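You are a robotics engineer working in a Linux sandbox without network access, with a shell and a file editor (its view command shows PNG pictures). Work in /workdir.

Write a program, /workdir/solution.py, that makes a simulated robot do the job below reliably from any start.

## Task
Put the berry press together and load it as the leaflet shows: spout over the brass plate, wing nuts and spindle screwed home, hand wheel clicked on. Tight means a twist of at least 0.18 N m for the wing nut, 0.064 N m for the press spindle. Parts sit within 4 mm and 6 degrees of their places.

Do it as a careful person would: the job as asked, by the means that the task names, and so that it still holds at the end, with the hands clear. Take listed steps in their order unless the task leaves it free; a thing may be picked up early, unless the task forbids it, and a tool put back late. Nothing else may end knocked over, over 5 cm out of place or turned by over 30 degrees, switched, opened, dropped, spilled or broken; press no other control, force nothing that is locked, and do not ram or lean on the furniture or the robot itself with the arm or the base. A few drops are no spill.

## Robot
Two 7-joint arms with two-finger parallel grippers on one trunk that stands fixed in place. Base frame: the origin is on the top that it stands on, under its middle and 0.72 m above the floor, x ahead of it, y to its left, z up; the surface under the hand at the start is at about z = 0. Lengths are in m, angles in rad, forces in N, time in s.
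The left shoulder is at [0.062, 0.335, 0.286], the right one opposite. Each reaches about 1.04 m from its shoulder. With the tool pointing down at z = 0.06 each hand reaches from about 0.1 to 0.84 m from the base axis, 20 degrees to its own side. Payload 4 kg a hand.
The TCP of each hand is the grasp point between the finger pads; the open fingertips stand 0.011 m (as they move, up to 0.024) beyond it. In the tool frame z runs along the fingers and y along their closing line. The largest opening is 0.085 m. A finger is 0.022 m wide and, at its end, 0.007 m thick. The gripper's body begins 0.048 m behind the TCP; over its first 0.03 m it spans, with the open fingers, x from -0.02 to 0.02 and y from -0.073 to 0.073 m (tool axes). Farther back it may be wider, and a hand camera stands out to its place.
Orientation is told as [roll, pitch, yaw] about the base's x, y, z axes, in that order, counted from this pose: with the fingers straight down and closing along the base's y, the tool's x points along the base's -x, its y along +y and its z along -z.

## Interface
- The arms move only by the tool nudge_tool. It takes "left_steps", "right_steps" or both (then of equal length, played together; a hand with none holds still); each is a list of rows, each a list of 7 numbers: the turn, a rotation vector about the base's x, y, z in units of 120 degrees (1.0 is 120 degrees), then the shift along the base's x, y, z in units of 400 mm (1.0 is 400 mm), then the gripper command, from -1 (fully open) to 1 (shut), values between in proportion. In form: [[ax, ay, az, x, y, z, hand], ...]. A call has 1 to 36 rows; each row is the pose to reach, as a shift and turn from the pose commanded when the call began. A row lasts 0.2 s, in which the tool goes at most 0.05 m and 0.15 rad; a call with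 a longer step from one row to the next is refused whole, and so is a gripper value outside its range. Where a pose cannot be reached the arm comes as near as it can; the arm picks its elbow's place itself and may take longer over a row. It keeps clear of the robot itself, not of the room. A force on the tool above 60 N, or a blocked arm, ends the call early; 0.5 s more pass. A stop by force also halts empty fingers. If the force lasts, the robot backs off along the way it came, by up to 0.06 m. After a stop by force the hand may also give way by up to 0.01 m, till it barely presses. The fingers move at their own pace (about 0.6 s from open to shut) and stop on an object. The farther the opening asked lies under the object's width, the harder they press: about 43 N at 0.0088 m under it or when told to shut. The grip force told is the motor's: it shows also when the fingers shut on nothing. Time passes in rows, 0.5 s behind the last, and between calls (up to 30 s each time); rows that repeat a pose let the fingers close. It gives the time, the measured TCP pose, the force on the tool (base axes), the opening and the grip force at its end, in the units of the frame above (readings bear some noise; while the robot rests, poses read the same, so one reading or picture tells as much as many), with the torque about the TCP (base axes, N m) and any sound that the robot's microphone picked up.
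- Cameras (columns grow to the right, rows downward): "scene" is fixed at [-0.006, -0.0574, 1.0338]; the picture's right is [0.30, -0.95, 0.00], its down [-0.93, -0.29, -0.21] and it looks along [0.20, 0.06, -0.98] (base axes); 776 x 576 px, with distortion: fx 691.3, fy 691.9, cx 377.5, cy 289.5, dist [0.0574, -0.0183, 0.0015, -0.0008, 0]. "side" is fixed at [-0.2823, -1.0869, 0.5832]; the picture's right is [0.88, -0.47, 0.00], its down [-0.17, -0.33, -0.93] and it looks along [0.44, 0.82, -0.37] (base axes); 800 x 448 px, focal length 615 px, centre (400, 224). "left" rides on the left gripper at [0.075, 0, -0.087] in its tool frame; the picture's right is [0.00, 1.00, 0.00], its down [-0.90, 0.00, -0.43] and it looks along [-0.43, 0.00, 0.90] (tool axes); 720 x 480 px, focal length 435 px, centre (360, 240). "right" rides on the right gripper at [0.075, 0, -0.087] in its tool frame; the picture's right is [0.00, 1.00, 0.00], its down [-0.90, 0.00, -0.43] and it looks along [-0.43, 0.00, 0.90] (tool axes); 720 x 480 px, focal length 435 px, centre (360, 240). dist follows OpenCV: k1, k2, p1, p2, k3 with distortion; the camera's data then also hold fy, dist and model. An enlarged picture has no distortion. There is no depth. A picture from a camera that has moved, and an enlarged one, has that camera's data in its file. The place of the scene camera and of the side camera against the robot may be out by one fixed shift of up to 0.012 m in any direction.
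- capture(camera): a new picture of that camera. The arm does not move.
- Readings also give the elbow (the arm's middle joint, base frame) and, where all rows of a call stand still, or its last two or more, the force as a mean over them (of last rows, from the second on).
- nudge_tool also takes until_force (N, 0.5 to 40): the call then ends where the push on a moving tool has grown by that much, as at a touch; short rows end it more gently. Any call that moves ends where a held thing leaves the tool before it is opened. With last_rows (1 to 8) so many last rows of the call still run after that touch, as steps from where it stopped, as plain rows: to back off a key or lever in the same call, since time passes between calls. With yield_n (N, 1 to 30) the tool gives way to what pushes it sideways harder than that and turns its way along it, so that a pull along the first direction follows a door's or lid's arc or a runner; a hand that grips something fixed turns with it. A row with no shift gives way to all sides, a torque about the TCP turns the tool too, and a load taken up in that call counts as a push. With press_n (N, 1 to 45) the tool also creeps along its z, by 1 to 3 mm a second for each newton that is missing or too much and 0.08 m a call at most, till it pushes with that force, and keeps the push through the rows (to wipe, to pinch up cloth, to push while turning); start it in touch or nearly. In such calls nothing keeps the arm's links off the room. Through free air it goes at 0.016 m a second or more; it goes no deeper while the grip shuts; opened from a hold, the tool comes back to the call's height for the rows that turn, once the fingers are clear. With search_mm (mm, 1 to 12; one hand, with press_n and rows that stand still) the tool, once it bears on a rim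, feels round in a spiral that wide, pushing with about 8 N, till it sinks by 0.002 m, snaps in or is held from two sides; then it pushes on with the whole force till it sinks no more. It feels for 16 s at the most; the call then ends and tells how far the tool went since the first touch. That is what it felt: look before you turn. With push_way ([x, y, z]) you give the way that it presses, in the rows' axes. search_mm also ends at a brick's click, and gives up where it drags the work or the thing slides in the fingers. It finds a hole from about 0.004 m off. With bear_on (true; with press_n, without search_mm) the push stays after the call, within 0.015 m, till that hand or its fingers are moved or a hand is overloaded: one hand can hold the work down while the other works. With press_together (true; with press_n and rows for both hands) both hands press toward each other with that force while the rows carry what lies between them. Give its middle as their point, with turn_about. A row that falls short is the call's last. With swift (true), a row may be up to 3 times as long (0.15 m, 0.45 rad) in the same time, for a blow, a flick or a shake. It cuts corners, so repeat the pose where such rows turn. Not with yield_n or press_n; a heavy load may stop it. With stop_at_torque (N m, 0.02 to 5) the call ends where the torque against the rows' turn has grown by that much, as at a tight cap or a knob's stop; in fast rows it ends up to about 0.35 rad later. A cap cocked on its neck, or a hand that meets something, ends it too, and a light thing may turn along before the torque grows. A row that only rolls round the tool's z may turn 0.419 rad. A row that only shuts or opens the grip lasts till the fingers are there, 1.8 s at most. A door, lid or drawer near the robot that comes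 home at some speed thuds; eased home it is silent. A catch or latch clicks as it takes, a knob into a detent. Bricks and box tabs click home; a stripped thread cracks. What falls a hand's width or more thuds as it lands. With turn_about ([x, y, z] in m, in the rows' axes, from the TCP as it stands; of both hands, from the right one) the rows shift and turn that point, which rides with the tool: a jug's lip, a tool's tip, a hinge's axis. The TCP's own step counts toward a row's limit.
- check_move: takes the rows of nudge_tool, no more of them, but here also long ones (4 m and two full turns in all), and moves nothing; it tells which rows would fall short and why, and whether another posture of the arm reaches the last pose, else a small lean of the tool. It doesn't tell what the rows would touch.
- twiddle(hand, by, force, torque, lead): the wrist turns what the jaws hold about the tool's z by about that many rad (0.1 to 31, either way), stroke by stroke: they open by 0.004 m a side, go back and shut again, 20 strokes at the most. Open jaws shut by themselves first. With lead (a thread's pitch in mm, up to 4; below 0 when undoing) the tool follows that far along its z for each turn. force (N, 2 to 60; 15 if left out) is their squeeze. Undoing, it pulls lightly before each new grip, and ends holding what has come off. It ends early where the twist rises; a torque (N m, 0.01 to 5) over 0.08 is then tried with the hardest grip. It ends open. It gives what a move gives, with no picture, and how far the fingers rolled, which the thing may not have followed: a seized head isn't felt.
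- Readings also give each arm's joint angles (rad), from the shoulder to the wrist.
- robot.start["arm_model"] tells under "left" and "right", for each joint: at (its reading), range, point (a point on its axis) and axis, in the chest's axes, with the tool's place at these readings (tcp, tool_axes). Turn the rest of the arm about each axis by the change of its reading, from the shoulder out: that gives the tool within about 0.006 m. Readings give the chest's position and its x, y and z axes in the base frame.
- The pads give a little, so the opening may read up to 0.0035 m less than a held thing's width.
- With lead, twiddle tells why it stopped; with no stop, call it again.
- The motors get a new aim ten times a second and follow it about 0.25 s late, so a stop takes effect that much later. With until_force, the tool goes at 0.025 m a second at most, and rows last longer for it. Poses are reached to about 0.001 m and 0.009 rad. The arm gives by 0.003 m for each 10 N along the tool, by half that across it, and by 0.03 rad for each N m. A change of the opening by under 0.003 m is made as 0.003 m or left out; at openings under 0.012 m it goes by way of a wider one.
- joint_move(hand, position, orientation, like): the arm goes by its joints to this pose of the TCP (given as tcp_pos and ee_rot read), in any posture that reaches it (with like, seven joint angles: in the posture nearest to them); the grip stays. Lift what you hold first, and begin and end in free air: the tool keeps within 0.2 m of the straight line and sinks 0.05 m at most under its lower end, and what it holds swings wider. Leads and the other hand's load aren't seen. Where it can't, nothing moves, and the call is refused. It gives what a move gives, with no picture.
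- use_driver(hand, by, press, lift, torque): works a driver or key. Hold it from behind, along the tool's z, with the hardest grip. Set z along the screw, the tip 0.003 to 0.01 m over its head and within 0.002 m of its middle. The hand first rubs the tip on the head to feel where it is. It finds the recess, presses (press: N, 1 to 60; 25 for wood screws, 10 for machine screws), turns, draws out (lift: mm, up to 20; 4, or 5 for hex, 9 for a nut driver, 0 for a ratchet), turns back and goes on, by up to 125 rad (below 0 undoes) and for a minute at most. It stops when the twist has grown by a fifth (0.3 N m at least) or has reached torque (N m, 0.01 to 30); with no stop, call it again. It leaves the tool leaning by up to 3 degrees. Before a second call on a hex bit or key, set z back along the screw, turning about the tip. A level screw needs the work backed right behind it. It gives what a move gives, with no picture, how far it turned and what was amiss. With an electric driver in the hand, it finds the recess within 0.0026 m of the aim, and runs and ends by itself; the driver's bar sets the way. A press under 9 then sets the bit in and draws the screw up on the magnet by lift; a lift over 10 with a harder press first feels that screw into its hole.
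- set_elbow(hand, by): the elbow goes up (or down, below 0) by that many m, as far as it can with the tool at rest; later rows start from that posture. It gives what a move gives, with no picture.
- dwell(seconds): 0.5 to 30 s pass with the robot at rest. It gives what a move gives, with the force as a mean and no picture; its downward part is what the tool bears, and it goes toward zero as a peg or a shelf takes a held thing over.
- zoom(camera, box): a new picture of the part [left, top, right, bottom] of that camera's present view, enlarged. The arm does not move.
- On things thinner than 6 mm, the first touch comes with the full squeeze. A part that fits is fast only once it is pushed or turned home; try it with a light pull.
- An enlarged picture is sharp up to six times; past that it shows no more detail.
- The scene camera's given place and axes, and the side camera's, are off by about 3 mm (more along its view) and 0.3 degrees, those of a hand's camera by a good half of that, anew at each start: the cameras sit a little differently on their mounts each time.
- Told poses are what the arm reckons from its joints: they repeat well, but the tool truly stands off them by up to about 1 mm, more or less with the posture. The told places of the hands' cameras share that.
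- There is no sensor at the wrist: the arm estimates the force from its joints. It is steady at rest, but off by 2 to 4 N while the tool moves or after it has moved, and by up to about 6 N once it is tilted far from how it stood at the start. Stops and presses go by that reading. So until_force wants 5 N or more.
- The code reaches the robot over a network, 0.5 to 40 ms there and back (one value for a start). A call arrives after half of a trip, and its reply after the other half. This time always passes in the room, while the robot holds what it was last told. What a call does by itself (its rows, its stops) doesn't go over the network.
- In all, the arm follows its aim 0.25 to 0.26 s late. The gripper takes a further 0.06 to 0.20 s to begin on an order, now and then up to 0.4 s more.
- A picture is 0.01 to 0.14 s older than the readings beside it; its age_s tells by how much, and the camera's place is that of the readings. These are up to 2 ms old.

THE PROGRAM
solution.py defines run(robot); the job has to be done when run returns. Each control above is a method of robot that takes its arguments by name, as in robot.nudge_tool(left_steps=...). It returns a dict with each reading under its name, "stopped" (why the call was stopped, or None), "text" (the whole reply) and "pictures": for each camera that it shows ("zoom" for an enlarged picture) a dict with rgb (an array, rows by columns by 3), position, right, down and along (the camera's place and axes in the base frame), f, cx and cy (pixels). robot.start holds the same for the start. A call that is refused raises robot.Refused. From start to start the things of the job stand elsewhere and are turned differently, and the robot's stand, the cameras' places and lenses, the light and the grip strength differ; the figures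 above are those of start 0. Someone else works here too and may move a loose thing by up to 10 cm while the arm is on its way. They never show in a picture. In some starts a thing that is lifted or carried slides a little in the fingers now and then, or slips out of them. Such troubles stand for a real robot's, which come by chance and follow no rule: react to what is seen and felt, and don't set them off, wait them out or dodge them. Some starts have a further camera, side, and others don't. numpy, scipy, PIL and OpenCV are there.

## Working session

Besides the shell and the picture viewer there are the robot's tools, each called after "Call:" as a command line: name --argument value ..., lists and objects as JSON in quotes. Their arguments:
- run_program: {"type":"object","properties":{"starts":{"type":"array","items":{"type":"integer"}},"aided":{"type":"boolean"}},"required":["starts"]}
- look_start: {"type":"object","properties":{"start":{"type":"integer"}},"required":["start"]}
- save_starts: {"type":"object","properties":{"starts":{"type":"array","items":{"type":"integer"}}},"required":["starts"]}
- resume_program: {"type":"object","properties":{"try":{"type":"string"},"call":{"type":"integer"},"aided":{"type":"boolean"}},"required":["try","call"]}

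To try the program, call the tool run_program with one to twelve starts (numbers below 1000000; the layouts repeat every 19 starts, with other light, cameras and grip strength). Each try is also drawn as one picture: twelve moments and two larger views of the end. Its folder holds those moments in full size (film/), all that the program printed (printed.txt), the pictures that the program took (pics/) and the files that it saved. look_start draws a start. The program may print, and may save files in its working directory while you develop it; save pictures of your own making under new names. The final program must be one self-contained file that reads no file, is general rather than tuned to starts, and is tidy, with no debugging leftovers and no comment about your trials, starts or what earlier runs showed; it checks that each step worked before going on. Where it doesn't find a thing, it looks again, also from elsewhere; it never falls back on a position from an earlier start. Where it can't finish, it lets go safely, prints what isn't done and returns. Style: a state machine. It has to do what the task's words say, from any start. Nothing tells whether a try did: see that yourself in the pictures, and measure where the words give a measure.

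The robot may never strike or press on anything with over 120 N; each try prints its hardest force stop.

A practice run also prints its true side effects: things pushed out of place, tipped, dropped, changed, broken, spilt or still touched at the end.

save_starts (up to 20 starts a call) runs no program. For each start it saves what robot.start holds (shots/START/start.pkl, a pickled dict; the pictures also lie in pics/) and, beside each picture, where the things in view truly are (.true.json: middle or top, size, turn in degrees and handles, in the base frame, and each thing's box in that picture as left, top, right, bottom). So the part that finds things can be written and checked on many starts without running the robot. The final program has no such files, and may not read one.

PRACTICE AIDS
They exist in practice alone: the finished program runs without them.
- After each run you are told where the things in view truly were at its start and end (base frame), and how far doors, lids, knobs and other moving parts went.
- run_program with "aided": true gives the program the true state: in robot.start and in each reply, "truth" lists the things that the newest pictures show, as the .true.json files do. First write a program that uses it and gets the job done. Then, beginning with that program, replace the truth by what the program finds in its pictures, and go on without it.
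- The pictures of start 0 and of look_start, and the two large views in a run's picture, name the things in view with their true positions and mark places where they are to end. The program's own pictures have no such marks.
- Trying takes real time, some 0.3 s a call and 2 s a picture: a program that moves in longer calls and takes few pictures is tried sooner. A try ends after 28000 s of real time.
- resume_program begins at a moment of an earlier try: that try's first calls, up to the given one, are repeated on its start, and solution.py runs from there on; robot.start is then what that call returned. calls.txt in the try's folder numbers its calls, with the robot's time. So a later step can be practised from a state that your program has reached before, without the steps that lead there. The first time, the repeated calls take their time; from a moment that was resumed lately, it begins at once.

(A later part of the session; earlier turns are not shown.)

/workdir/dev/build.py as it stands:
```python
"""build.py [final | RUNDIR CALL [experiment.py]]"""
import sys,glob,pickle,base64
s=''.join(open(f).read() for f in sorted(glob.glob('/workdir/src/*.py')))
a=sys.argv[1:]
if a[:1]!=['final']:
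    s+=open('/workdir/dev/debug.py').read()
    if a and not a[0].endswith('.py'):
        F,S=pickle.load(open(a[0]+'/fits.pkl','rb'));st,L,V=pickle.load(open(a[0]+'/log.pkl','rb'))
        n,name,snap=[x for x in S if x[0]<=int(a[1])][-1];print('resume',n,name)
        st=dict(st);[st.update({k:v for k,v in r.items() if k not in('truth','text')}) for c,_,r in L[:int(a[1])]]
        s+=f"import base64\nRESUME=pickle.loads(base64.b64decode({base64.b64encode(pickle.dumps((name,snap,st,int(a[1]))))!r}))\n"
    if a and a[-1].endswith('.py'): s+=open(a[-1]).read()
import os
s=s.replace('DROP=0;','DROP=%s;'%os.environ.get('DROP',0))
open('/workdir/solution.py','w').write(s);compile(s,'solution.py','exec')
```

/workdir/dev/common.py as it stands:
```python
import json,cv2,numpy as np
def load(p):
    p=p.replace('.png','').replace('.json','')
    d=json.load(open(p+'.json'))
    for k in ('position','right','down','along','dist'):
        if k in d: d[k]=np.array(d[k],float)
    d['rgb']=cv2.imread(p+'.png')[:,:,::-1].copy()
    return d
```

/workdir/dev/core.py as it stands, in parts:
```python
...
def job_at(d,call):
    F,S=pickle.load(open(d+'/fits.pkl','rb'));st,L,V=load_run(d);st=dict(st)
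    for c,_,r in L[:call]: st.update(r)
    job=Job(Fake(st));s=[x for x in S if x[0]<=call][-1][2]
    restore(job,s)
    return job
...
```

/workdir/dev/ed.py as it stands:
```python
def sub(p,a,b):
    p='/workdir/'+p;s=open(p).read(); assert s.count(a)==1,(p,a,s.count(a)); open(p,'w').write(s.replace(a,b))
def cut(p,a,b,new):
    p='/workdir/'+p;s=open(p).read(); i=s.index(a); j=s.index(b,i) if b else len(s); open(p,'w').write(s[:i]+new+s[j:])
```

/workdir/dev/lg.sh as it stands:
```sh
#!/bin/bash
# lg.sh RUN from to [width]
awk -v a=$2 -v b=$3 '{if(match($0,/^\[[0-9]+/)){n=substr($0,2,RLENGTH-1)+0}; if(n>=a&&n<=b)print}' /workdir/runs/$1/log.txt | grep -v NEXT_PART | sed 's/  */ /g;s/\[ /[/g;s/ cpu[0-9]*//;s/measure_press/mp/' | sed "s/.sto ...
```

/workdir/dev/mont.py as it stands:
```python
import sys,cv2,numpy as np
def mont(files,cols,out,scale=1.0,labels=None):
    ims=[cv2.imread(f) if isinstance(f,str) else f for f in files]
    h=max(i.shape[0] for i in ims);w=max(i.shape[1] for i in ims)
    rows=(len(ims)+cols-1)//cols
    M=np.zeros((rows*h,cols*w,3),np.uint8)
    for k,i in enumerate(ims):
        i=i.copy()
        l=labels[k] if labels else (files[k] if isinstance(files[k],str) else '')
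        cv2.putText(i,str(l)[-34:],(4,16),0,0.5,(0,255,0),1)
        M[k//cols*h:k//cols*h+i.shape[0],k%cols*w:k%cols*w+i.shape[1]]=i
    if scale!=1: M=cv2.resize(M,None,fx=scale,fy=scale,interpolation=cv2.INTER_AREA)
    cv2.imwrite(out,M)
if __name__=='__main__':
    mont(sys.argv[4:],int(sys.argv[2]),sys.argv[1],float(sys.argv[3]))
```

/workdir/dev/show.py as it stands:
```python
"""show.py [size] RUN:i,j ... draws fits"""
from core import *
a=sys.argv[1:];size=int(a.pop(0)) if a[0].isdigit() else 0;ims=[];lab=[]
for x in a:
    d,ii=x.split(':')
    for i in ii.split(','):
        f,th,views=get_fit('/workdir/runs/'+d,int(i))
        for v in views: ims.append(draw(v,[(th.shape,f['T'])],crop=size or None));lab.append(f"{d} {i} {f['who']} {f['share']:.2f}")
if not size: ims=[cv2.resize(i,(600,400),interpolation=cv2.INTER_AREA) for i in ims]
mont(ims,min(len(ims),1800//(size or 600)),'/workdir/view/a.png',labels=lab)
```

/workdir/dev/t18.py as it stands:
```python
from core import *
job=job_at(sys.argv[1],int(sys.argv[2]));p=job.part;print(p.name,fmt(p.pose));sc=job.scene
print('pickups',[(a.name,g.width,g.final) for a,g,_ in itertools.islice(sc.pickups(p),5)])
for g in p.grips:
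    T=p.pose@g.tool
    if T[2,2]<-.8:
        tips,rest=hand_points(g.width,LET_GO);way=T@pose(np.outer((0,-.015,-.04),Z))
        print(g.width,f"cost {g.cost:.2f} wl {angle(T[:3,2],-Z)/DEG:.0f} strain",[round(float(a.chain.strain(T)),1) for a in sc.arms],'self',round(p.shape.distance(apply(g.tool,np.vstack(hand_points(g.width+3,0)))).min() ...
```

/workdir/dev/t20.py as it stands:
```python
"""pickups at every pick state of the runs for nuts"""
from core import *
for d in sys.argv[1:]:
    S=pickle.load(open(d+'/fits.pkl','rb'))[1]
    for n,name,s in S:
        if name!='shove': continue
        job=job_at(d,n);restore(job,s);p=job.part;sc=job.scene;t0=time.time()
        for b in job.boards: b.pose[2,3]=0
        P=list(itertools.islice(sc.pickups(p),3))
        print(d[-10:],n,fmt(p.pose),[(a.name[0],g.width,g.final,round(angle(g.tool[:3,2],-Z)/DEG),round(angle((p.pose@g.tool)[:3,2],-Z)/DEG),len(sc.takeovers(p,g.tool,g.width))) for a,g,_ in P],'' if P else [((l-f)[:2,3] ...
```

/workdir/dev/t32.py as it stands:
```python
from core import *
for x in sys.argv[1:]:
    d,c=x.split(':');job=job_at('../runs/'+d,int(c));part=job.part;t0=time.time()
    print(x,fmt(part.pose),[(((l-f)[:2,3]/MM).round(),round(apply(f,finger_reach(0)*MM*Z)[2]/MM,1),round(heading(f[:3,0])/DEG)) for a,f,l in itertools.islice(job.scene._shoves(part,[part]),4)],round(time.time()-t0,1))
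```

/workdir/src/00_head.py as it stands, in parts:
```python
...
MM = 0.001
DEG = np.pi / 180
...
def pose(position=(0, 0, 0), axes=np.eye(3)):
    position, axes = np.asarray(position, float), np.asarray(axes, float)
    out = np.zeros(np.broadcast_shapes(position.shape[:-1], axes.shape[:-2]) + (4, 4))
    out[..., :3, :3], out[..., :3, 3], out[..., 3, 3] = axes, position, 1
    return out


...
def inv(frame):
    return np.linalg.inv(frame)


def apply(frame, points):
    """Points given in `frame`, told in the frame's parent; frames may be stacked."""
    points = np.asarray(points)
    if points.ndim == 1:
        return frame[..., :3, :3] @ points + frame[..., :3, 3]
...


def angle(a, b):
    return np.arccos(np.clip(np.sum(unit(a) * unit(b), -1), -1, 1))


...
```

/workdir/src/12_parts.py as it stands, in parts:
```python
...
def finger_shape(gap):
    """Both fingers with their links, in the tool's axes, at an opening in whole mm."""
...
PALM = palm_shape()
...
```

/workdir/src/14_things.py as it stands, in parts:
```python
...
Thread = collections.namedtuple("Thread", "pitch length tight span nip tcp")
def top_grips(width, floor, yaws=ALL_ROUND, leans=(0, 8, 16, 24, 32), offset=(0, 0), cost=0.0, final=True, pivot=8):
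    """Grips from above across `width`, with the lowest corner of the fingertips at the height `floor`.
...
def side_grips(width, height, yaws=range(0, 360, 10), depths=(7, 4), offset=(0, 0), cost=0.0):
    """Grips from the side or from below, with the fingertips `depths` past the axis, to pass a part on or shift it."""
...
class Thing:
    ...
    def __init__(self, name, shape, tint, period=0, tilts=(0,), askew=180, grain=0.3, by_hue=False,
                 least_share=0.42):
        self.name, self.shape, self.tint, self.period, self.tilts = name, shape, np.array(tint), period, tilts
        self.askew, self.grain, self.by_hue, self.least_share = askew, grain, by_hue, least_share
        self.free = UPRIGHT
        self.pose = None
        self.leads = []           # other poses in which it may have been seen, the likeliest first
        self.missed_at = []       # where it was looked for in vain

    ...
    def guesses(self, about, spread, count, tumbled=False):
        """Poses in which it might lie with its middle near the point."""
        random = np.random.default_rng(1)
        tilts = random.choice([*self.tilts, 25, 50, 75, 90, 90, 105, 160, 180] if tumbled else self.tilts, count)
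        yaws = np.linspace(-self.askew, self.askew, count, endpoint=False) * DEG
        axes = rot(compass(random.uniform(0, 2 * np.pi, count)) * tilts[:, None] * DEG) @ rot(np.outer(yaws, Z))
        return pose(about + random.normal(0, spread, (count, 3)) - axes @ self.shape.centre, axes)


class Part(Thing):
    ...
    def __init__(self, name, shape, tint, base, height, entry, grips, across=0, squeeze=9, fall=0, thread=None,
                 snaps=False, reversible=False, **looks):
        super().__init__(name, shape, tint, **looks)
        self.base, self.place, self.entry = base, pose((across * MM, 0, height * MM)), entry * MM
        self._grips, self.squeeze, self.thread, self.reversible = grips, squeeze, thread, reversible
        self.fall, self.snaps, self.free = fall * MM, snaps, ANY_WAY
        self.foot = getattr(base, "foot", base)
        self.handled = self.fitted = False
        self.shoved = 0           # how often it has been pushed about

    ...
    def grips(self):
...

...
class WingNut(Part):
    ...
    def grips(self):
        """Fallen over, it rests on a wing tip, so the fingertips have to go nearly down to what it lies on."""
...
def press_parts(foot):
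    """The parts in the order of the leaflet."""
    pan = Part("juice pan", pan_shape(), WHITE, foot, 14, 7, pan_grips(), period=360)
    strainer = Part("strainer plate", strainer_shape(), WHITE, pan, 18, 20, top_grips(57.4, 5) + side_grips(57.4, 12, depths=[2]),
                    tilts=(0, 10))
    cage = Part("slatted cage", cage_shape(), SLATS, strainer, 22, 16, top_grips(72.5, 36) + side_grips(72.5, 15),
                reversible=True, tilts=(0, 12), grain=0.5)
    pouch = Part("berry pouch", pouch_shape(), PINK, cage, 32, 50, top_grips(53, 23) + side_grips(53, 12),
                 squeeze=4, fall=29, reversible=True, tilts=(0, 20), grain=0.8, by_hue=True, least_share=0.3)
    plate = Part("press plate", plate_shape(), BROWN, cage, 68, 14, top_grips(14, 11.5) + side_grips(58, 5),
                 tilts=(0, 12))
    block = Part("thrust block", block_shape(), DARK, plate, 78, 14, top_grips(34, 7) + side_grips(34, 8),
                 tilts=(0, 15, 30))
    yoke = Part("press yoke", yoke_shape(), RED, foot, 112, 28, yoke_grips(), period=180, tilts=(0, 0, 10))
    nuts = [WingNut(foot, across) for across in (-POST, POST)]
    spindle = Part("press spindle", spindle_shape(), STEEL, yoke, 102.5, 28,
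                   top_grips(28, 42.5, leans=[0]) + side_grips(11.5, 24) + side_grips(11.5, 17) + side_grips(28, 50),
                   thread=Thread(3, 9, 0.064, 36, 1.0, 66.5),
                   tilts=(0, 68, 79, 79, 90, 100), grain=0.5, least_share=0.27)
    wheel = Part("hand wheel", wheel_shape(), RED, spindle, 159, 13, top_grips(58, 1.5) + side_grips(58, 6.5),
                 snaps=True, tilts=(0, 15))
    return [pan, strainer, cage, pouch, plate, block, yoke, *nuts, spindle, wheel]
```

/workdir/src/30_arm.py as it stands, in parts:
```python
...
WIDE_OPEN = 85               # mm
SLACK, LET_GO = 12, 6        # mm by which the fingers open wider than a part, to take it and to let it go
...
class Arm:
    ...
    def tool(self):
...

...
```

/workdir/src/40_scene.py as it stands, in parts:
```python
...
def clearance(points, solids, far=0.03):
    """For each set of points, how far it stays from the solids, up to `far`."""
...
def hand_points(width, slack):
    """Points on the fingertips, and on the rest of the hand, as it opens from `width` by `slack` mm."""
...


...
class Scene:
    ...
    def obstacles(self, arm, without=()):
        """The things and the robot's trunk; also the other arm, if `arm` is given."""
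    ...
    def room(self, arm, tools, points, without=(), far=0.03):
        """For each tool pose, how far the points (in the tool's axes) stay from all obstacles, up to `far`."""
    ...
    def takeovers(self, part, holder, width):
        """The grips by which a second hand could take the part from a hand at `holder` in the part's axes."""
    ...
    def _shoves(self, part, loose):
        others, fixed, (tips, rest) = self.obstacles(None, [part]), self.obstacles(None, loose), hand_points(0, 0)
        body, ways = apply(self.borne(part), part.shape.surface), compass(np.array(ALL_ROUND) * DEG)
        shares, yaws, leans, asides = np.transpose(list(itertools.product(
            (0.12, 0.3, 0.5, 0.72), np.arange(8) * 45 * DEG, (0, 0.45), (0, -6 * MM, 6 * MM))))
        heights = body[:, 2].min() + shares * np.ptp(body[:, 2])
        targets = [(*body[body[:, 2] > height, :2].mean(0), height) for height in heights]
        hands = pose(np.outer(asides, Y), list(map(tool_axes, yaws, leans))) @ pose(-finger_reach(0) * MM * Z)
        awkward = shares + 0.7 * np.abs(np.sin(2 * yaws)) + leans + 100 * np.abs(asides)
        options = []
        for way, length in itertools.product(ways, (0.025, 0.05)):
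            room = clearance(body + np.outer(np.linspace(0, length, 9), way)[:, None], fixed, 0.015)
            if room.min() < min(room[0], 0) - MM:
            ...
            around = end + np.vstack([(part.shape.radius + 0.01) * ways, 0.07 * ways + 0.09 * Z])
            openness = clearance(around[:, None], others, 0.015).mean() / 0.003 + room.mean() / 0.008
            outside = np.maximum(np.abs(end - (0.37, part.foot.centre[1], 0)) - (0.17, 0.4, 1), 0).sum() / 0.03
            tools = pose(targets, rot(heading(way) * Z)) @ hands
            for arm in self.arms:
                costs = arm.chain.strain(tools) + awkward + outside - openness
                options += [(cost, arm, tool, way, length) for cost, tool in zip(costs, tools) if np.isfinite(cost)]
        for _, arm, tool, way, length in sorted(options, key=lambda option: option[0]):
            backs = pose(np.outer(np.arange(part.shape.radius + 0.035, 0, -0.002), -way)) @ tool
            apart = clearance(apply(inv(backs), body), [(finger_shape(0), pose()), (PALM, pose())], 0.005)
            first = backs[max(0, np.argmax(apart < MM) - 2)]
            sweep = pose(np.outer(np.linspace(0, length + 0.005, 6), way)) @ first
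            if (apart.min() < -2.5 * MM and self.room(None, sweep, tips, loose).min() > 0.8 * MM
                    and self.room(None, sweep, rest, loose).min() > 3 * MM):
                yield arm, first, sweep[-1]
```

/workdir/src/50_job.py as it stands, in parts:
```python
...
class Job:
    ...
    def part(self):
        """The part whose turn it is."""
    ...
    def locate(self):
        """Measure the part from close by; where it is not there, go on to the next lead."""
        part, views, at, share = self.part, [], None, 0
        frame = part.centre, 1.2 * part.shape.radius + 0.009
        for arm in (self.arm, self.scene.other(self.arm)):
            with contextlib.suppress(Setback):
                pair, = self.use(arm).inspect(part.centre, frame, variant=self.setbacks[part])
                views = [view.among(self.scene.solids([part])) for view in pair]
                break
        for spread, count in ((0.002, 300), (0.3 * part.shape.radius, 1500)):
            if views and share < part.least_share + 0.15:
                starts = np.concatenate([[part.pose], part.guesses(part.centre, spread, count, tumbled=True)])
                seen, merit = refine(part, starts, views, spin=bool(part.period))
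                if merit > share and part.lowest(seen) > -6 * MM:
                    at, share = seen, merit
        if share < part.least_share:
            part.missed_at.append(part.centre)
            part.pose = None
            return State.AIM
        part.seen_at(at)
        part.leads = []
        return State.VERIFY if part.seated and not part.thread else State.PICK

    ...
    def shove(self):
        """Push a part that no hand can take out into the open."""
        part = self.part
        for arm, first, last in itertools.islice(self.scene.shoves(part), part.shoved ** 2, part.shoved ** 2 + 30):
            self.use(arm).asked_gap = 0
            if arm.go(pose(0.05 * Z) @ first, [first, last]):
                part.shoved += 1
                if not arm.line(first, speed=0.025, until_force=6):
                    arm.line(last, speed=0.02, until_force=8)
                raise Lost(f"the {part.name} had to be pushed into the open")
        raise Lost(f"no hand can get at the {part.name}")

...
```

```bash
cd /workdir/dev; ./lg.sh 027_start43 574 1300 170 | grep -E "until_force|locate|SETBACK|take " | cut -c1-150 | head -60; cat > e.py <<'E'
from ed import *
p='src/40_scene.py'
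sub(p,"(0, -6 * MM, 6 * MM)","(0, -10 * MM, 10 * MM)")
cut(p,"            backs = pose(np.outer",None,'''            run_up = pose(np.outer(np.arange(part.shape.radius + 0.06, 0, -0.002), -way)) @ tool
            apart = clearance(apply(inv(run_up), body), [(finger_shape(0), pose()), (PALM, pose())], 0.005)
            if apart.min() > -2.5 * MM:
                continue
            starts = run_up[max(0, np.argmax(apart < MM) - 2)::-2]
            sweep = pose(np.outer(np.linspace(0, length + 0.005, 6), way)) @ starts[0]
            if clear(sweep, loose).all():
                yield from ((arm, first, sweep[-1]) for first in starts[clear(starts, [part])][:1])


''')
sub(p,"""        others, fixed, (tips, rest) = self.obstacles(None, [part]), self.obstacles(None, loose), hand_points(0, 0)
""","""        def clear(tools, without):
            tips, rest = (self.room(None, tools, points, without, 0.005) for points in hand_points(0, 0))
            return (tips > 0.8 * MM) & (rest > 3 * MM)

        others, fixed = self.obstacles(None, [part]), self.obstacles(None, loose)
""")
E
python e.py; python t32.py 025_start43:398 025_start43:574 025_start43:700
```

```text
 fit1 locate wing nut s 0.64 d [0. -0.6 -0.1] r [0.3 0.5 0.1] at [504.1 -355.5 7.1] tilt 90.6 yaw 42.8 err [0.5 1.6 -1. ] ttilt 90
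 # 591 nudge_tool right {'until_force': 6} ['stopped in row 7 (right hand): FORCE'] z 59.4 F [1.4 0.8 1.3] M [-0.17 0.16 -0.17] gap 0.0 grip 31.2 q7 -
 [591] SETBACK in shove wing nut: the wing nut had to be pushed into the open
 fit3 locate wing nut s 0.68 d [0.1 0.4 2.6] r [121.1 -132.6 -0.4] at [504.5 -355.3 7.3] tilt 90.5 yaw -137.1 err [1. 1.8 -0.7] ttilt 90
 # 648 nudge_tool right {'until_force': 6} [] z 35.4 F [0.3 -2.2 1.9] M [0.22 0.01 -0.13] gap 0.0 grip 30.2 q7 1.569
 # 649 nudge_tool right {'until_force': 8} ['stopped in row 7 (right hand): FORCE'] z 38.6 F [0.3 -1.5 3.2] M [0.03 -0.09 -0.02] gap 0.0 grip 29.7 q7 
 [649] SETBACK in shove wing nut: the wing nut had to be pushed into the open
 fit5 locate wing nut s 0.71 d [0.3 0.3 1.6] r [-3. 1.2 -1.3] at [512.6 -351.3 7.1] tilt 90.4 yaw -140.7 err [0.6 1.3 -1. ] ttilt 90
 # 706 nudge_tool right {'until_force': 6} [] z 25.9 F [-0.2 -0.7 2.5] M [0.14 -0.05 -0.15] gap 0.0 grip 30.1 q7 0.002
 # 707 nudge_tool right {'until_force': 8} ['stopped in row 14 (right hand): FORCE'] z 27.4 F [0.1 -0.2 1.8] M [-0.02 0.05 -0.14] gap 0.0 grip 29.4 q7
 [707] SETBACK in shove wing nut: the wing nut had to be pushed into the open
 fit7 locate wing nut s 0.74 d [0.2 0.9 1.3] r [-44.8 145.7 80. ] at [529.2 -391.7 11.9] tilt 121.8 yaw -161.8 err [0.7 1.7 -0.1] ttilt 121
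 # 765 nudge_tool right {'until_force': 6} [] z 37.9 F [0.8 -1.3 1.9] M [0.11 0.09 -0.08] gap 0.0 grip 29.4 q7 -0.801
 # 766 nudge_tool right {'until_force': 8} [] z 37.9 F [0.3 -1.8 0.7] M [0.19 0.08 -0.13] gap 0.0 grip 28.9 q7 -0.888
 [766] SETBACK in shove wing nut: the wing nut had to be pushed into the open
 fit9 locate wing nut s 0.63 d [1.4 0.4 -2.2] r [-55.7 151.3 -10.8] at [524.8 -387.8 7.4] tilt 88.8 yaw 21.6 err [1.3 1.3 -0.4] ttilt 90
 # 822 nudge_tool right {'until_force': 6} [] z 32.4 F [1.1 -1.4 2.6] M [0.1 0.23 -0.09] gap 0.0 grip 30.4 q7 0.56
 # 823 nudge_tool right {'until_force': 8} [] z 32.6 F [2.9 -2.1 1.1] M [0.22 0.36 -0.18] gap 0.0 grip 29.7 q7 0.51
 [823] SETBACK in shove wing nut: the wing nut had to be pushed into the open
 fit11 locate wing nut s 0.68 d [0.6 1.2 1.7] r [-159. 71.1 -3.4] at [512.4 -386.2 8.3] tilt 89.6 yaw 65.4 err [1. 1.8 0.4] ttilt 90
 # 879 nudge_tool right {'until_force': 6} [] z 26.5 F [-0.1 0.9 1.7] M [-0.13 0. -0.11] gap 0.0 grip 31.7 q7 -1.766
 # 880 nudge_tool right {'until_force': 8} [] z 27.9 F [0.4 3.5 3.4] M [-0.26 0.14 -0.09] gap 0.0 grip 31.7 q7 -1.644
 [880] SETBACK in shove wing nut: the wing nut had to be pushed into the open
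 fit13 locate wing nut s 0.65 d [1.7 1.1 0.6] r [36.3 162.2 7.7] at [531.7 -431. 7.5] tilt 92.3 yaw -14.4 err [1.5 1.7 -0.9] ttilt 91
 # 938 nudge_tool right {'until_force': 6} [] z 29.6 F [-0.6 0.3 1.5] M [-0.05 -0.11 -0.12] gap 0.0 grip 32.2 q7 0.237
 # 939 nudge_tool right {'until_force': 8} [] z 30.2 F [0. 0.5 0.7] M [-0.07 0.04 -0.14] gap 0.0 grip 31.6 q7 0.253
 [939] SETBACK in shove wing nut: the wing nut had to be pushed into the open
 fit15 locate wing nut s 0.73 d [-0.3 0.1 2. ] r [54.6 140.8 97.5] at [514.1 -451. 12. ] tilt 123.2 yaw 158.9 err [1.2 0.6 -0.2] ttilt 122
 take right w 35.2 cost 1.00 final False lean 123 worldlean 0 q [-0.01 0.72 0.43 1.78 -0.42 0.74 -1.28]
 fit16 take wing nut s 0.72 d [0.5 -1. 0. ] r [0. -0. 0.] at [513.4 -451.6 11.6] tilt 123.2 yaw 158.9 err [0.5 -0.1 -0.6] ttilt 122
 # 997 nudge_tool right {'until_force': 8} [] z 23.8 F [1.2 -1.8 1.9] M [0.22 0.19 -0.17] gap 47.2 grip 0.0 q7 -1.246
 # 1000 nudge_tool right {'until_force': 10} [] z 49.4 F [0.4 0.1 -2.2] M [0. 0.24 -0.22] gap 36.0 grip 33.6 q7 -1.267
 take left w 16 cost 0.20 final True lean 0 worldlean 40 q [0.52 0.94 -0.52 1.44 -0.22 0.33 -0.56]
 fit22 take wing nut s 0.76 d [-0.1 -0.6 0. ] r [0. 0. -0.] at [441.5 -305.3 62.3] tilt 40.0 yaw 0.3 err [1.5 0.8 -0.5] ttilt 40
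 # 1012 nudge_tool left {'until_force': 8} [] z 82.8 F [1.7 -0.6 -0.2] M [0.08 0.08 -0.21] gap 27.6 grip 0.0 q7 -0.559
 # 1025 nudge_tool left {'until_force': 6} ['stopped in row 8 (left hand): FORCE'] z 163.9 F [1.5 -0.9 0.5] M [0.17 0.23 0.03] gap 16.0 grip 29.2 q7 -
 # 1028 nudge_tool left {'until_force': 6} ['stopped in row 5 (left hand): FORCE'] z 165.0 F [2.6 -2.4 1.7] M [0.28 0.4 0.07] gap 16.0 grip 29.2 q7 -2
 # 1031 nudge_tool left {'until_force': 6} ['stopped in row 10 (left hand): FORCE'] z 157.7 F [3.9 -1.6 1.1] M [0.32 0.53 0.04] gap 16.0 grip 28.8 q7 
 fit37 locate press spindle s 0.58 d [0.4 -1. -1.1] r [115.6 11.2 20. ] at [459.5 -434.8 5. ] tilt 79.6 yaw 129.7 err [1.7 1.2 0.2] ttilt 80
 take right w 28 cost 1.65 final False lean 90 worldlean 17 q [-0.82 0.75 -0.55 1.85 0.12 0.59 0.48]
 fit38 take press spindle s 0.62 d [0. -0. 0.] r [-0. 0. -0.] at [459.5 -434.8 5. ] tilt 79.6 yaw 129.7 err [1.7 1.1 0.2] ttilt 80
 # 1139 nudge_tool right {'until_force': 8} [] z 33.1 F [1. -1.3 2. ] M [0.09 0.25 -0.03] gap 40.0 grip 0.1 q7 0.459
 # 1142 nudge_tool right {'until_force': 10} [] z 58.6 F [-0.2 -0.8 -1.1] M [0.11 0.06 -0.19] gap 28.0 grip 32.0 q7 0.459
 take left w 28 cost 0.00 final True lean 0 worldlean 45 q [0.49 0.89 -0.45 1.55 -0.85 0.31 -0.17]
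 fit44 take press spindle s 0.59 d [0.2 0.3 0. ] r [0. 0. 0.] at [439.9 -324.7 44.4] tilt 44.9 yaw -112.2 err [0.8 0.4 -1.5] ttilt 45
 # 1153 nudge_tool left {'until_force': 8} ['stopped in row 11 (left hand): FORCE (hand on the other arm)'] z 101.2 F [3.8 0.2 0.9] M [0.14 0.09 -0.22
 [1153] SETBACK in hand_over press spindle: the fingers met something on the way to the press spindle
 # 1159 nudge_tool right {'until_force': 6} ['stopped in row 8 (right hand): FORCE'] z 43.2 F [-0.9 -1.4 2.7] M [0.14 -0.09 -0.18] gap 28.0 grip 31.1 
 fit47 locate press spindle s 0.53 d [-3.6 -3.2 -1.7] r [-28.2 -9.9 -5.4] at [387.5 -300.4 15.4] tilt 79.3 yaw 93.3 err [1. 0.7 -0.2] ttilt 79
 take right w 11.5 cost 1.80 final False lean 75 worldlean 5 q [0.01 0.5 -0.04 2.07 -0.03 0.64 -0.07]
 fit48 take press spindle s 0.66 d [0.2 0.2 0. ] r [0. -0. -0.] at [387.4 -300.6 15.5] tilt 79.3 yaw 93.3 err [0.8 0.5 -0.2] ttilt 79
 # 1181 nudge_tool right {'until_force': 8} [] z 39.2 F [-0.2 -0.7 2.2] M [0.14 -0.02 -0.15] gap 23.6 grip 0.2 q7 -0.066
 # 1184 nudge_tool right {'until_force': 10} [] z 64.3 F [-0.1 -1.7 -1.3] M [0.28 0.03 -0.13] gap 11.2 grip 35.0 q7 -0.07
 take left w 28 cost 0.00 final True lean 0 worldlean 37 q [-0.16 0.56 -0.03 2.05 -0.9 0.86 -0.73]
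 fit54 take press spindle s 0.52 d [-0.2 -0.2 0. ] r [-0. 0. -0.] at [440.4 127.7 39.3] tilt 37.5 yaw -154.8 err [0.3 -0.6 -1.7] ttilt 38
 # 1195 nudge_tool left {'until_force': 8} [] z 92.1 F [0.7 0.1 -0.4] M [-0.1 -0.02 0.07] gap 39.6 grip 0.1 q7 -0.674
 # 1208 nudge_tool left {'until_force': 6} ['stopped in row 14 (left hand): FORCE'] z 176.3 F [0.6 -2.1 0.9] M [0.31 0. 0.06] gap 27.2 grip 29.3 q7 -2
 fit63 locate hand wheel s 0.83 d [-0.7 0.3 1.3] r [0.2 -1.8 -96.8] at [446.8 345.8 9. ] tilt 0.5 yaw 101.4 err [-0.2 1.7 -1. ] ttilt 0
 take left w 58 cost 0.00 final True lean 0 worldlean 1 q [0.79 1.02 1.38 2.08 -1.15 1.15 1.21]
 fit64 take hand wheel s 0.83 d [-0.4 -0.1 0. ] r [0. -0. 0.] at [447. 346.2 9. ] tilt 0.5 yaw 101.4 err [-0.1 2.1 -1. ] ttilt 0
025_start43:398 [ 503.5 -343.5    6.4] tilt 89.5 yaw 75.9 [(array([39., 39.]), np.float64(11.6), -45), (array([21., 21.]), np.float64(11.6), -45), (array([26., 15.]), np.float64(11.6), 30), (array([48., 27.]), np.float64(11.6), 30)] 1.0
025_start43:574 [ 504.  -354.8    7.1] tilt 90.1 yaw 42.8 [(array([48., 27.]), np.float64(11.5), 30), (array([48., 27.]), np.float64(11.5), -60), (array([48., 27.]), np.float64(11.5), 120), (array([48., 27.]), np.float64(11.5), -150)] 6.5
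025_start43:700 [ 504.4 -355.4    7.3] tilt 90.8 yaw -137.3 [(array([48., 27.]), np.float64(11.6), -60), (array([48., 27.]), np.float64(11.6), 120), (array([26., 15.]), np.float64(11.6), -60), (array([26., 15.]), np.float64(11.6), 120)] 7.3
```

```bash
cd /workdir/dev; python t20.py ../runs/027_start43 | cut -c1-220; python t18.py ../runs/027_start43 935 | tail -14; python - <<'E'
from core import *
for c in (703,762,819,876,935):
    job=job_at('../runs/027_start43',c);print(c,[(t.name[:9],(t.centre/MM).round()) for t in job.scene.things if t.name in('socket','press spindle') or t is job.part],job.part.pose[2,:3])
E
```

```text
27_start43 588 [ 504.1 -355.5    7.1] tilt 90.6 yaw 42.8 [] [array([48., 28.]), array([48., 28.]), array([26., 15.])] 7.7
27_start43 645 [ 504.5 -355.3    7.3] tilt 90.5 yaw -137.1 [] [array([48., 27.]), array([48., 27.]), array([48., 27.])] 6.4
27_start43 703 [ 512.6 -351.3    7.1] tilt 90.4 yaw -140.7 [] [array([48., 28.]), array([48., 28.]), array([26., 15.])] 9.4
27_start43 762 [ 529.2 -391.7   11.9] tilt 121.8 yaw -161.8 [] [array([ 0., 55.]), array([ 0., 55.]), array([ 0., 55.])] 3.8
27_start43 819 [ 524.8 -387.8    7.4] tilt 88.8 yaw 21.6 [] [array([ 0., 55.]), array([ 0., 55.]), array([14., 53.])] 4.3
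27_start43 876 [ 512.4 -386.2    8.3] tilt 89.6 yaw 65.4 [] [array([-15.,  26.]), array([-15.,  26.]), array([-15.,  26.])] 16.6
27_start43 935 [ 531.7 -431.     7.5] tilt 92.3 yaw -14.4 [] [array([-39., -39.]), array([-21., -21.]), array([-39., -39.])] 12.9
35.8 cost 1.95 wl 22 strain [inf, 0.1] self 1.6 tips -5.2 rest 6.5
35.8 cost 1.55 wl 32 strain [inf, 0.1] self 1.6 tips -11.7 rest 0.1
35.8 cost 1.85 wl 32 strain [inf, 0.1] self 1.6 tips -9.2 rest 2.9
35.8 cost 2.10 wl 32 strain [inf, 0.1] self 1.6 tips -7.1 rest 3.2
35.2 cost 1.00 wl 0 strain [inf, 0.1] self 1.2 tips -5.0 rest 8.1
35.2 cost 1.00 wl 0 strain [inf, 0.1] self 1.1 tips -5.2 rest 7.0
35.2 cost 2.05 wl 18 strain [inf, 0.1] self 1.2 tips -4.9 rest 8.7
35.2 cost 1.73 wl 10 strain [inf, 0.1] self 1.2 tips -5.0 rest 9.1
35.2 cost 1.73 wl 10 strain [inf, 0.1] self 1.3 tips -5.2 rest 8.4
35.2 cost 2.05 wl 18 strain [inf, 0.1] self 1.2 tips -5.4 rest 7.7
35.2 cost 2.05 wl 18 strain [inf, 0.1] self 1.1 tips -5.4 rest 6.6
35.2 cost 1.73 wl 10 strain [inf, 0.1] self 1.2 tips -5.1 rest 6.9
35.2 cost 1.73 wl 10 strain [inf, 0.1] self 1.2 tips -5.3 rest 9.4
35.2 cost 2.05 wl 18 strain [inf, 0.1] self 1.3 tips -4.9 rest 9.0
703 [('socket', array([ 432., -369.,   21.])), ('wing nut', array([ 519., -359.,    7.])), ('press spi', array([ 509., -385.,   18.]))] [ 0.316 -0.949 -0.007]
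762 [('socket', array([ 432., -370.,   22.])), ('wing nut', array([ 532., -399.,    7.])), ('press spi', array([ 510., -403.,   17.]))] [ 0.012 -0.85  -0.527]
819 [('socket', array([ 432., -369.,   22.])), ('wing nut', array([ 528., -397.,    8.])), ('press spi', array([ 510., -403.,   16.]))] [0.29  0.957 0.021]
876 [('socket', array([ 432., -369.,   22.])), ('wing nut', array([ 521., -390.,    8.])), ('press spi', array([ 510., -403.,   17.]))] [0.331 0.944 0.007]
935 [('socket', array([ 432., -369.,   22.])), ('wing nut', array([ 529., -440.,    7.])), ('press spi', array([ 519., -429.,   10.]))] [ 0.306  0.951 -0.039]
```

```bash
cd /workdir/dev; python - <<'E'
from core import *
job=job_at('../runs/027_start43',1143);a=job.arm;p=job.part;holder=inv(a.in_hand);width=28
solids = [(finger_shape(round(min(gap, WIDE_OPEN))), holder) for gap in (width, width + SLACK)] + [(PALM, holder)]
for c,g in job.scene.takeovers(p,holder,28): print(c,[ (clearance(apply(g.tool[None],pts),solids)/MM).round(1) for pts in hand_points(28,SLACK)])
for p in job.parts:
    out=collections.defaultdict(list)
    for g in p.grips[::7]:
        if not g.final and 60<angle(g.tool[:3,2],-Z)/DEG<130 and len(out[g.width])<25:
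            t=job.scene.takeovers(p,g.tool,g.width);out[g.width].append(round(t[0][0],1) if t else 9)
    print(p.name,{k:np.percentile(v,[0,50,100]) for k,v in out.items()})
E
./lg.sh 025_start43 60 130 200 | cut -c1-190
```

```text
1.218485904020322 [array([3.]), array([4.9])]
1.279725542134588 [array([3.]), array([4.5])]
juice pan {18: array([0.5, 0.5, 9. ])}
strainer plate {57.4: array([0.1, 0.3, 9. ])}
slatted cage {72.5: array([0. , 0. , 0.9])}
berry pouch {53: array([0. , 0.1, 9. ])}
press plate {58: array([0.1, 0.2, 0.5])}
thrust block {34: array([0.2, 0.7, 1.5])}
press yoke {28: array([0.  , 4.55, 9.  ]), 12: array([0.2, 0.6, 9. ])}
wing nut {35.8: array([1. , 1. , 1.8])}
wing nut {35.8: array([1. , 1. , 1.8])}
press spindle {11.5: array([0. , 0.1, 0.5]), 28: array([0.8, 1.4, 9. ])}
hand wheel {58: array([0.1, 0.3, 9. ])}
[93 t124] AIM JUICE PAN left
 fit3 mp press foot s 0.64 d [-0.6 0.9 -2.3] r [0. 0. 0.3] at [353.9 -55.1 -2.3] tilt 0.0 yaw 96.6 err [-1.1 1.7 -2.8] ttilt 0
[102 t166] LOCATE JUICE PAN left
 fit4 locate juice pan s 0.55 d [0.7 -0.7 -1.6] r [-31.5 175.9 0.7] at [426.1 241. 8.6] tilt 1.0 yaw -170.2 err [0.1 0.6 -1.6] ttilt 0
 fit5 locate juice pan s 0.54 d [0.6 -0.7 -0.4] r [-0.4 -2.8 -0. ] at [426.1 241.2 33.5] tilt 179.2 yaw 10.5 err [-0. 0.7 -0.4] ttilt 0
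[107 t170] PICK JUICE PAN left
 take left w 18 cost 2.30 final False lean 165 worldlean 15 q [-0.26 0.72 -0.85 2. 0.89 1.03 0.26]
 fit6 take juice pan s 0.72 d [1.1 -0.1 0. ] r [0. 0. -0.] at [425.1 240.9 33.4] tilt 179.2 yaw 10.5 err [-1.1 0.4 -0.5] ttilt 0
 # 111 nudge_tool left {'until_force': 8} [] z 39.0 F [-0.7 -0.6 -1.7] M [0.15 -0.22 0.15] gap 24.0 grip 0.0 q7 0.166
 # 112 nudge_tool left {} [] z 38.9 F [-0.6 -0.6 -1.7] M [0.1 -0.17 0.15] gap 18.0 grip 35.6 q7 0.166
 fit7 _see_held juice pan s 0.79 d [0.1 0.8 0. ] r [-0. -0. 0.] at [425.5 240.6 33.7] tilt 179.2 yaw 10.6 err [-0.7 0.1 -0.2] ttilt 0
 fit8 _see_held juice pan s 0.89 d [0.5 1.1 -0.3] r [-1.3 -0.8 -1.6] at [425.9 240.1 33.5] tilt 178.8 yaw 12.6 err [-0.9 -0.4 -0.2] ttilt 0
 # 114 nudge_tool left {'until_force': 10} [] z 63.6 F [0.3 -0.9 -3.3] M [0.28 0.15 0.05] gap 18.0 grip 35.5 q7 0.216
[114 t187] HAND_OVER JUICE PAN left
 fit9 _see_held juice pan s 0.62 d [0.4 0.8 0. ] r [-0. -0. 0.] at [440.2 314.5 131.6] tilt 82.4 yaw 0.1 err [-0.8 1. 0.7] ttilt 98
 fit10 _see_held juice pan s 0.84 d [1.1 0.7 -0.3] r [-1.3 -1.7 -1. ] at [440.8 314.2 132.7] tilt 84.1 yaw -0.7 err [-0.7 1. 1.4] ttilt 98
 fit11 hand_over juice pan s 0.34 d [-1.6 0.5 -2.3] r [-2.8 0.1 0.2] at [439.2 314.9 129.6] tilt 81.3 yaw -0.6 err [-1.2 1.2 -1. ] ttilt 98
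 take right w 5 cost 0.50 final True lean 0 worldlean 81 q [0.46 1.02 -0.33 1.85 -2.15 1.02 2.25]
 fit12 take juice pan s 0.32 d [0.3 -0. 0. ] r [-0. 0. -0.] at [439.4 314.9 129.4] tilt 81.3 yaw -0.6 err [-1. 2.2 -1.2] ttilt 98
 # 125 nudge_tool right {'until_force': 8} [] z 170.7 F [1.3 -3.2 2.4] M [-0.25 -0.06 -0.17] gap 17.6 grip 0.3 q7 2.231
 # 126 nudge_tool right {} [] z 170.1 F [0.7 -1.9 1.5] M [-0.29 -0.08 -0.07] gap 0.0 grip 31.9 q7 2.222
 # 127 nudge_tool right {} [] z 170.6 F [-0.3 -2.1 3.3] M [-0.22 -0.02 -0.05] gap 16.8 grip 0.1 q7 2.22
 [127] SETBACK in hand_over juice pan: the fingers did not close on the juice pan
[127 t206] RECOVER JUICE PAN left
[130 t212] PUT_DOWN JUICE PAN left
 # 133 nudge_tool left {'until_force': 6} ['stopped in row 10 (left hand): FORCE'] z 33.8 F [1.2 -1.3 1. ] M [0.23 0.1 0.09] gap 18.0 grip 36.1 q7 0.394
 # 134 nudge_tool left {} [] z 33.7 F [0.7 -0.9 0.5] M [0.08 0.02 0.13] gap 30.4 grip 0.0 q7 0.394
```

```bash
cd /workdir/dev; ./lg.sh 025_start43 131 200 200 | cut -c1-170 | head -40; python show.py 450 025_start43:4,5,11,12; grep -n "def pan_shape" -A16 ../src/12_parts.py
```

```text
[134 t219] RECOVER JUICE PAN left
 # 138 joint_move left {} [] z 379.8 F [1.2 -0.8 -1.2] M [0.1 0.21 0.04] gap 30.4 grip 0.1 q7 0.028
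[138 t228] AIM JUICE PAN left
 fit13 mp press foot s 0.60 d [0.4 0.1 -2.2] r [0. 0. 0.1] at [354.3 -55. -2.2] tilt 0.0 yaw 96.6 err [-0.7 1.8 -2.7] ttilt 0
[145 t239] LOCATE JUICE PAN left
 fit14 locate juice pan s 0.73 d [2.1 0.4 -9.8] r [-3.8 178.2 -21. ] at [402. 199.2 8.8] tilt 0.5 yaw -179.4 err [0.9 0.9 -1.3] ttilt 0
[150 t243] PICK JUICE PAN left
 take left w 18 cost 0.00 final True lean 0 worldlean 0 q [-0.32 0.6 -0.68 2.14 0.64 0.61 0.75]
 fit15 take juice pan s 0.61 d [1.2 -0.4 0. ] r [-0. 0. -0.] at [400.8 198.8 8.6] tilt 0.5 yaw -179.4 err [-0.3 0.4 -1.5] ttilt 0
 # 154 nudge_tool left {'until_force': 8} [] z 41.8 F [0.6 -1.8 -0.9] M [0.23 0.04 -0.02] gap 30.4 grip 0.0 q7 0.675
 # 155 nudge_tool left {} [] z 42.0 F [0.8 -2. -0.7] M [0.29 0.08 -0.04] gap 18.0 grip 33.8 q7 0.675
 fit16 _see_held juice pan s 0.68 d [-0.1 0.2 -0.5] r [0. 0. 0.] at [401.2 198.4 9.3] tilt 0.6 yaw -179.4 err [0.2 0.2 -0.9] ttilt 0
 fit17 _see_held juice pan s 0.75 d [0.4 0.5 -1.1] r [2. -1.7 0.5] at [401.1 198.2 9.4] tilt 1.9 yaw 179.7 err [-0.2 -0.4 -0.4] ttilt 0
 # 157 nudge_tool left {'until_force': 10} [] z 67.5 F [0. 0.5 -2.3] M [-0.04 -0.16 -0.09] gap 18.0 grip 34.4 q7 0.737
[157 t256] CARRY JUICE PAN left
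 fit18 _see_held juice pan s 0.66 d [-0.1 -0. 0.1] r [0. 0. 0.] at [354.2 -54.7 31.5] tilt 0.1 yaw 96.6 err [-0.3 -0.3 -1.6] ttilt 1
 fit19 _see_held juice pan s 0.72 d [0.4 -0.1 -0.4] r [-0.5 -1.9 0.1] at [354. -54.7 31.5] tilt 1.9 yaw 96.6 err [-0.8 -0.4 -1.2] ttilt 1
 # 161 nudge_tool left {} [] z 63.4 F [1.1 -0.3 -0.2] M [-0.08 0.01 0.05] gap 18.0 grip 33.9 q7 1.581
 fit20 _see_held juice pan s 0.73 d [-0. 0. 0.] r [-0. -0. 0.] at [354.7 -55.2 32.5] tilt 0.2 yaw 96.5 err [-0.7 0.2 -0.6] ttilt 2
 fit21 _see_held juice pan s 0.73 d [-0. 0. 0.] r [0.1 0. -0. ] at [354.7 -55.2 32.5] tilt 0.2 yaw 96.5 err [-0.7 0.2 -0.6] ttilt 2
 # 163 nudge_tool left {} [] z 63.1 F [1. -0.2 -0.3] M [-0.07 0.03 0.03] gap 18.0 grip 33.5 q7 1.58
 fit22 check_press press foot s 0.53 d [-0.5 0.1 -0. ] r [0. 0. -0.4] at [353.8 -54.9 -0. ] tilt 0.0 yaw 96.2 err [-1.2 1.9 -0.6] ttilt 0
[164 t264] LOWER JUICE PAN left
 # 165 nudge_tool left {'until_force': 6} [] z 45.9 F [0.8 -2. -2.1] M [0.22 -0.06 0.18] gap 18.0 grip 33.7 q7 1.566
[165 t267] LET_GO JUICE PAN left
 # 166 nudge_tool left {} [] z 45.9 F [0.7 -0.8 -0.8] M [0.03 0.03 0.14] gap 24.4 grip 0.1 q7 1.566
[167 t269] VERIFY JUICE PAN left
 fit23 mp press foot s 0.63 d [0.5 -1.8 -3.4] r [0. 0. -0.4] at [354.8 -56.8 -3.4] tilt 0.0 yaw 96.2 err [-0.2 -0.1 -3.9] ttilt 0
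 fit24 mp juice pan s 0.63 d [0.9 -0.5 -1. ] r [0.1 -0.2 -0.2] at [355.3 -55.5 13. ] tilt 0.2 yaw 96.3 err [0.8 -0.1 -1. ] ttilt 0
[174 t276] AIM STRAINER PLATE left
 fit25 mp press foot s 0.62 d [-0.1 1.6 -2. ] r [0. 0. 0.2] at [354.7 -55.3 -2. ] tilt 0.0 yaw 96.4 err [-0.3 1.5 -2.6] ttilt 0
 fit26 mp juice pan s 0.66 d [-0.6 -0.2 0.7] r [-0.1 0.5 0.1] at [354.6 -54.2 13.8] tilt 0.3 yaw 96.5 err [0.1 1.3 -0.4] ttilt 0
[183 t289] LOCATE STRAINER PLATE right
 fit27 locate strainer plate s 0.66 d [-0.6 0.3 0.5] r [-1.2 -1.4 -108.1] at [166.6 150.5 -0.1] tilt 0.8 yaw -163.9 err [-1.4 1.5 -0.1] ttilt 0
[188 t293] PICK STRAINER PLATE right
 take right w 57.4 cost 0.00 final True lean 0 worldlean 1 q [1.36 0.74 0.02 1.66 -0.03 0.75 -1.04]
 fit28 take strainer plate s 0.72 d [0.7 -0.6 0. ] r [0. -0. 0.] at [167.2 150. -0.4] tilt 0.8 yaw -163.9 err [-0.7 1. -0.4] ttilt 0
 # 192 nudge_tool right {'until_force': 8} [] z 24.6 F [-0.3 -1.4 1.8] M [0.07 -0.12 0.01] gap 69.2 grip 0.1 q7 -1.035
 # 193 nudge_tool right {} [] z 24.8 F [-0.3 -1.3 2.1] M [0.04 -0.12 0.03] gap 57.6 grip 32.1 q7 -1.035
 fit29 _see_held strainer plate s 0.58 d [0.2 -0.1 -0.1] r [0. 0. 0.] at [167.1 150. 0.1] tilt 0.8 yaw -164.0 err [-0.8 1.1 0.1] ttilt 0
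16:def pan_shape():
17-    """The spout points toward -y."""
18-    s = Shape(2).tube(50.8, 0, 23.9, bore=47.5).tube(50.8, 0, 3.5).box((-8.6, 8.6), (-76, -50), (9, 11))
19-    s.ring(50.8, 23.9).ring(47.5, 23.8).ring(50.9, 1).wall(50.9, 2, 23)
20-    s.spacing = 1
21-    for side in (-1, 1):
22-        s.box((6.4 * side, 8.6 * side), (-76, -50), (9, 21.2))
23-        for x, z in ((8.6, 21.2), (6.4, 21.2), (8.6, 9)):
24-            s.line((x * side, -52, z), (x * side, -76, z))
25-    return s.line((-8, -76.2, 10.3), (8, -76.2, 10.3))
26-
27-
28-def strainer_shape():
29-    s = Shape(2).tube(46, 0, 4).tube(28.7, 3, 12.6).tube(27.2, 12, 14)
30-    return s.ring(46, 4).ring(46, 0).ring(28.7, 4).ring(28.7, 12.6).ring(27.2, 14)
31-
32-
```

View /workdir/view/a.png

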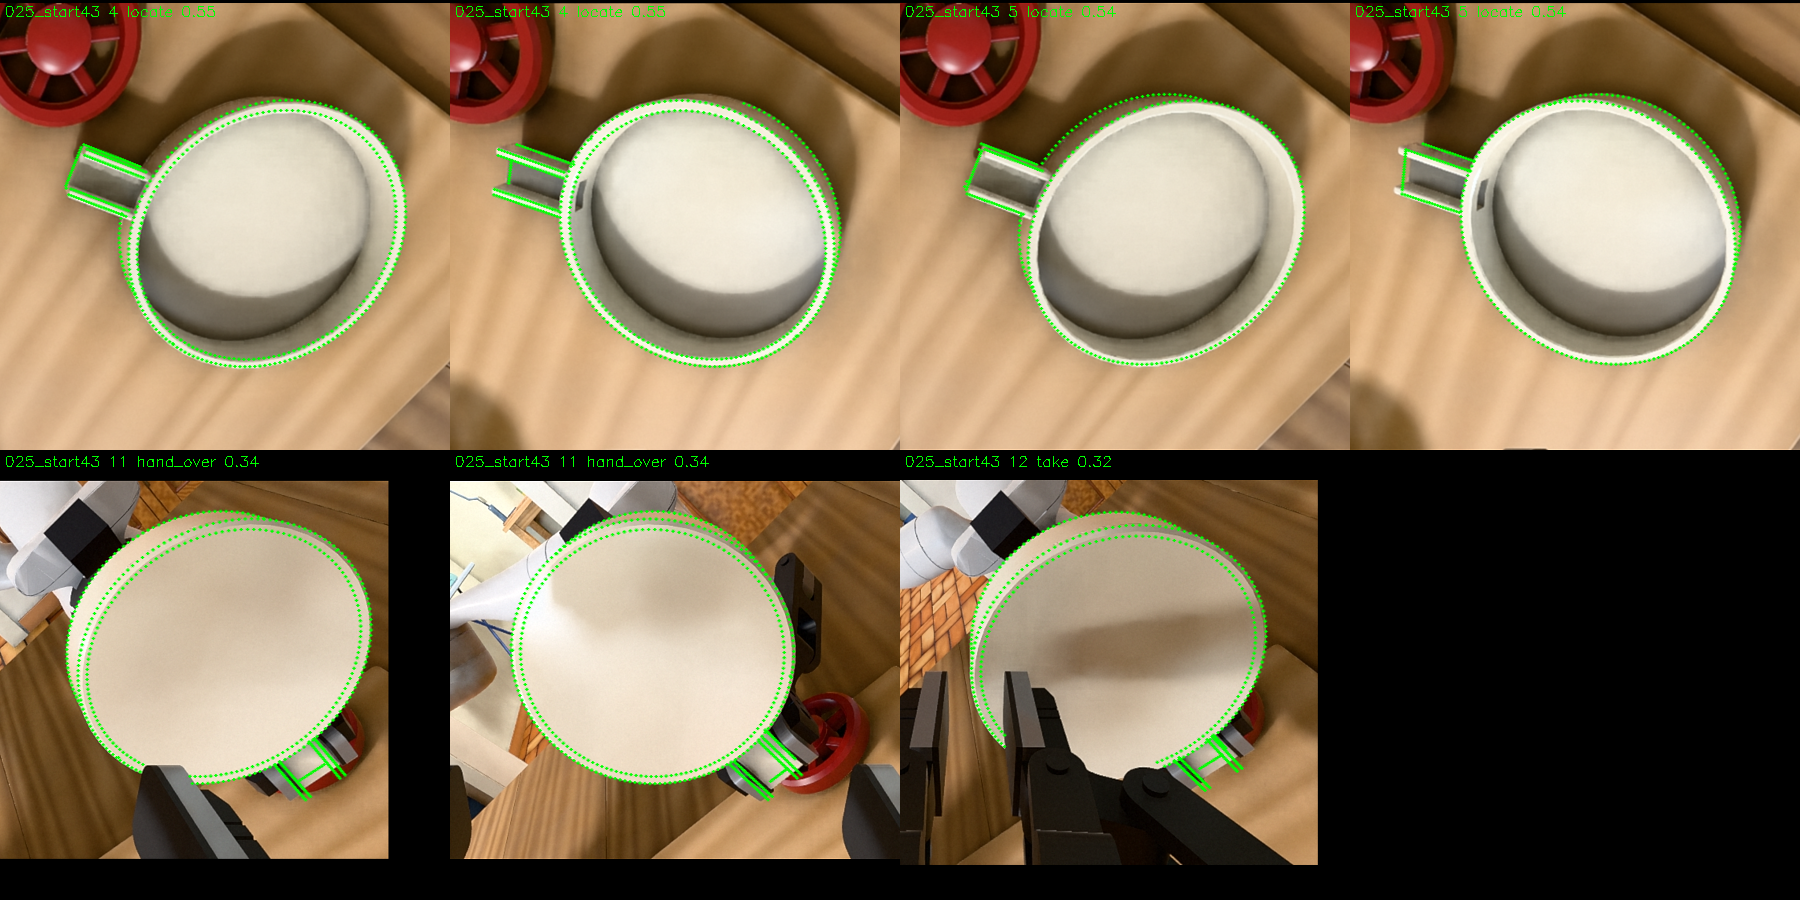

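```bash
cd /workdir/dev; cat > e.py <<'E'
from ed import *
p='src/50_job.py'
sub(p,"part, views, at, share = self.part, [], None, 0","part, views, at, share = self.part, [], self.part.pose, 0")
sub(p,"starts = np.concatenate([[part.pose], part.guesses","starts = np.concatenate([[at], part.guesses")
p='src/14_things.py'
sub(p,"""        tilts = random.choice([*self.tilts, 25, 50, 75, 90, 90, 105, 160, 180] if tumbled else self.tilts, count)
""","""        fallen = (25, 50, 75, 90, 90, 105) + (160, 180) * self.handled
        tilts = random.choice(self.tilts + fallen * tumbled, count)
""")
sub(p,"""        self.pose = None
""","""        self.pose = None
        self.handled = False      # whether the fingers have been at it
""")
sub(p,"        self.handled = self.fitted = False\n","        self.fitted = False\n")
sub(p,"""                   top_grips(28, 42.5, leans=[0]) + side_grips(11.5, 24) + side_grips(11.5, 17) + side_grips(28, 50),
                   thread=Thread(3, 9, 0.064, 36, 1.0, 66.5),
""","""                   top_grips(28, 42.5, leans=[0]) + side_grips(11.5, 24) + side_grips(11.5, 17)
                   + side_grips(28, 50, cost=2), thread=Thread(3, 9, 0.064, 36, 1.0, 66.5),
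""")
sub('src/50_job.py',"""                part.shoved += 1
                if not""","""                part.handled, part.shoved = True, part.shoved + 1
                if not""")
E
python e.py; cd ..; python dev/build.py
```

```text
(no output)
```

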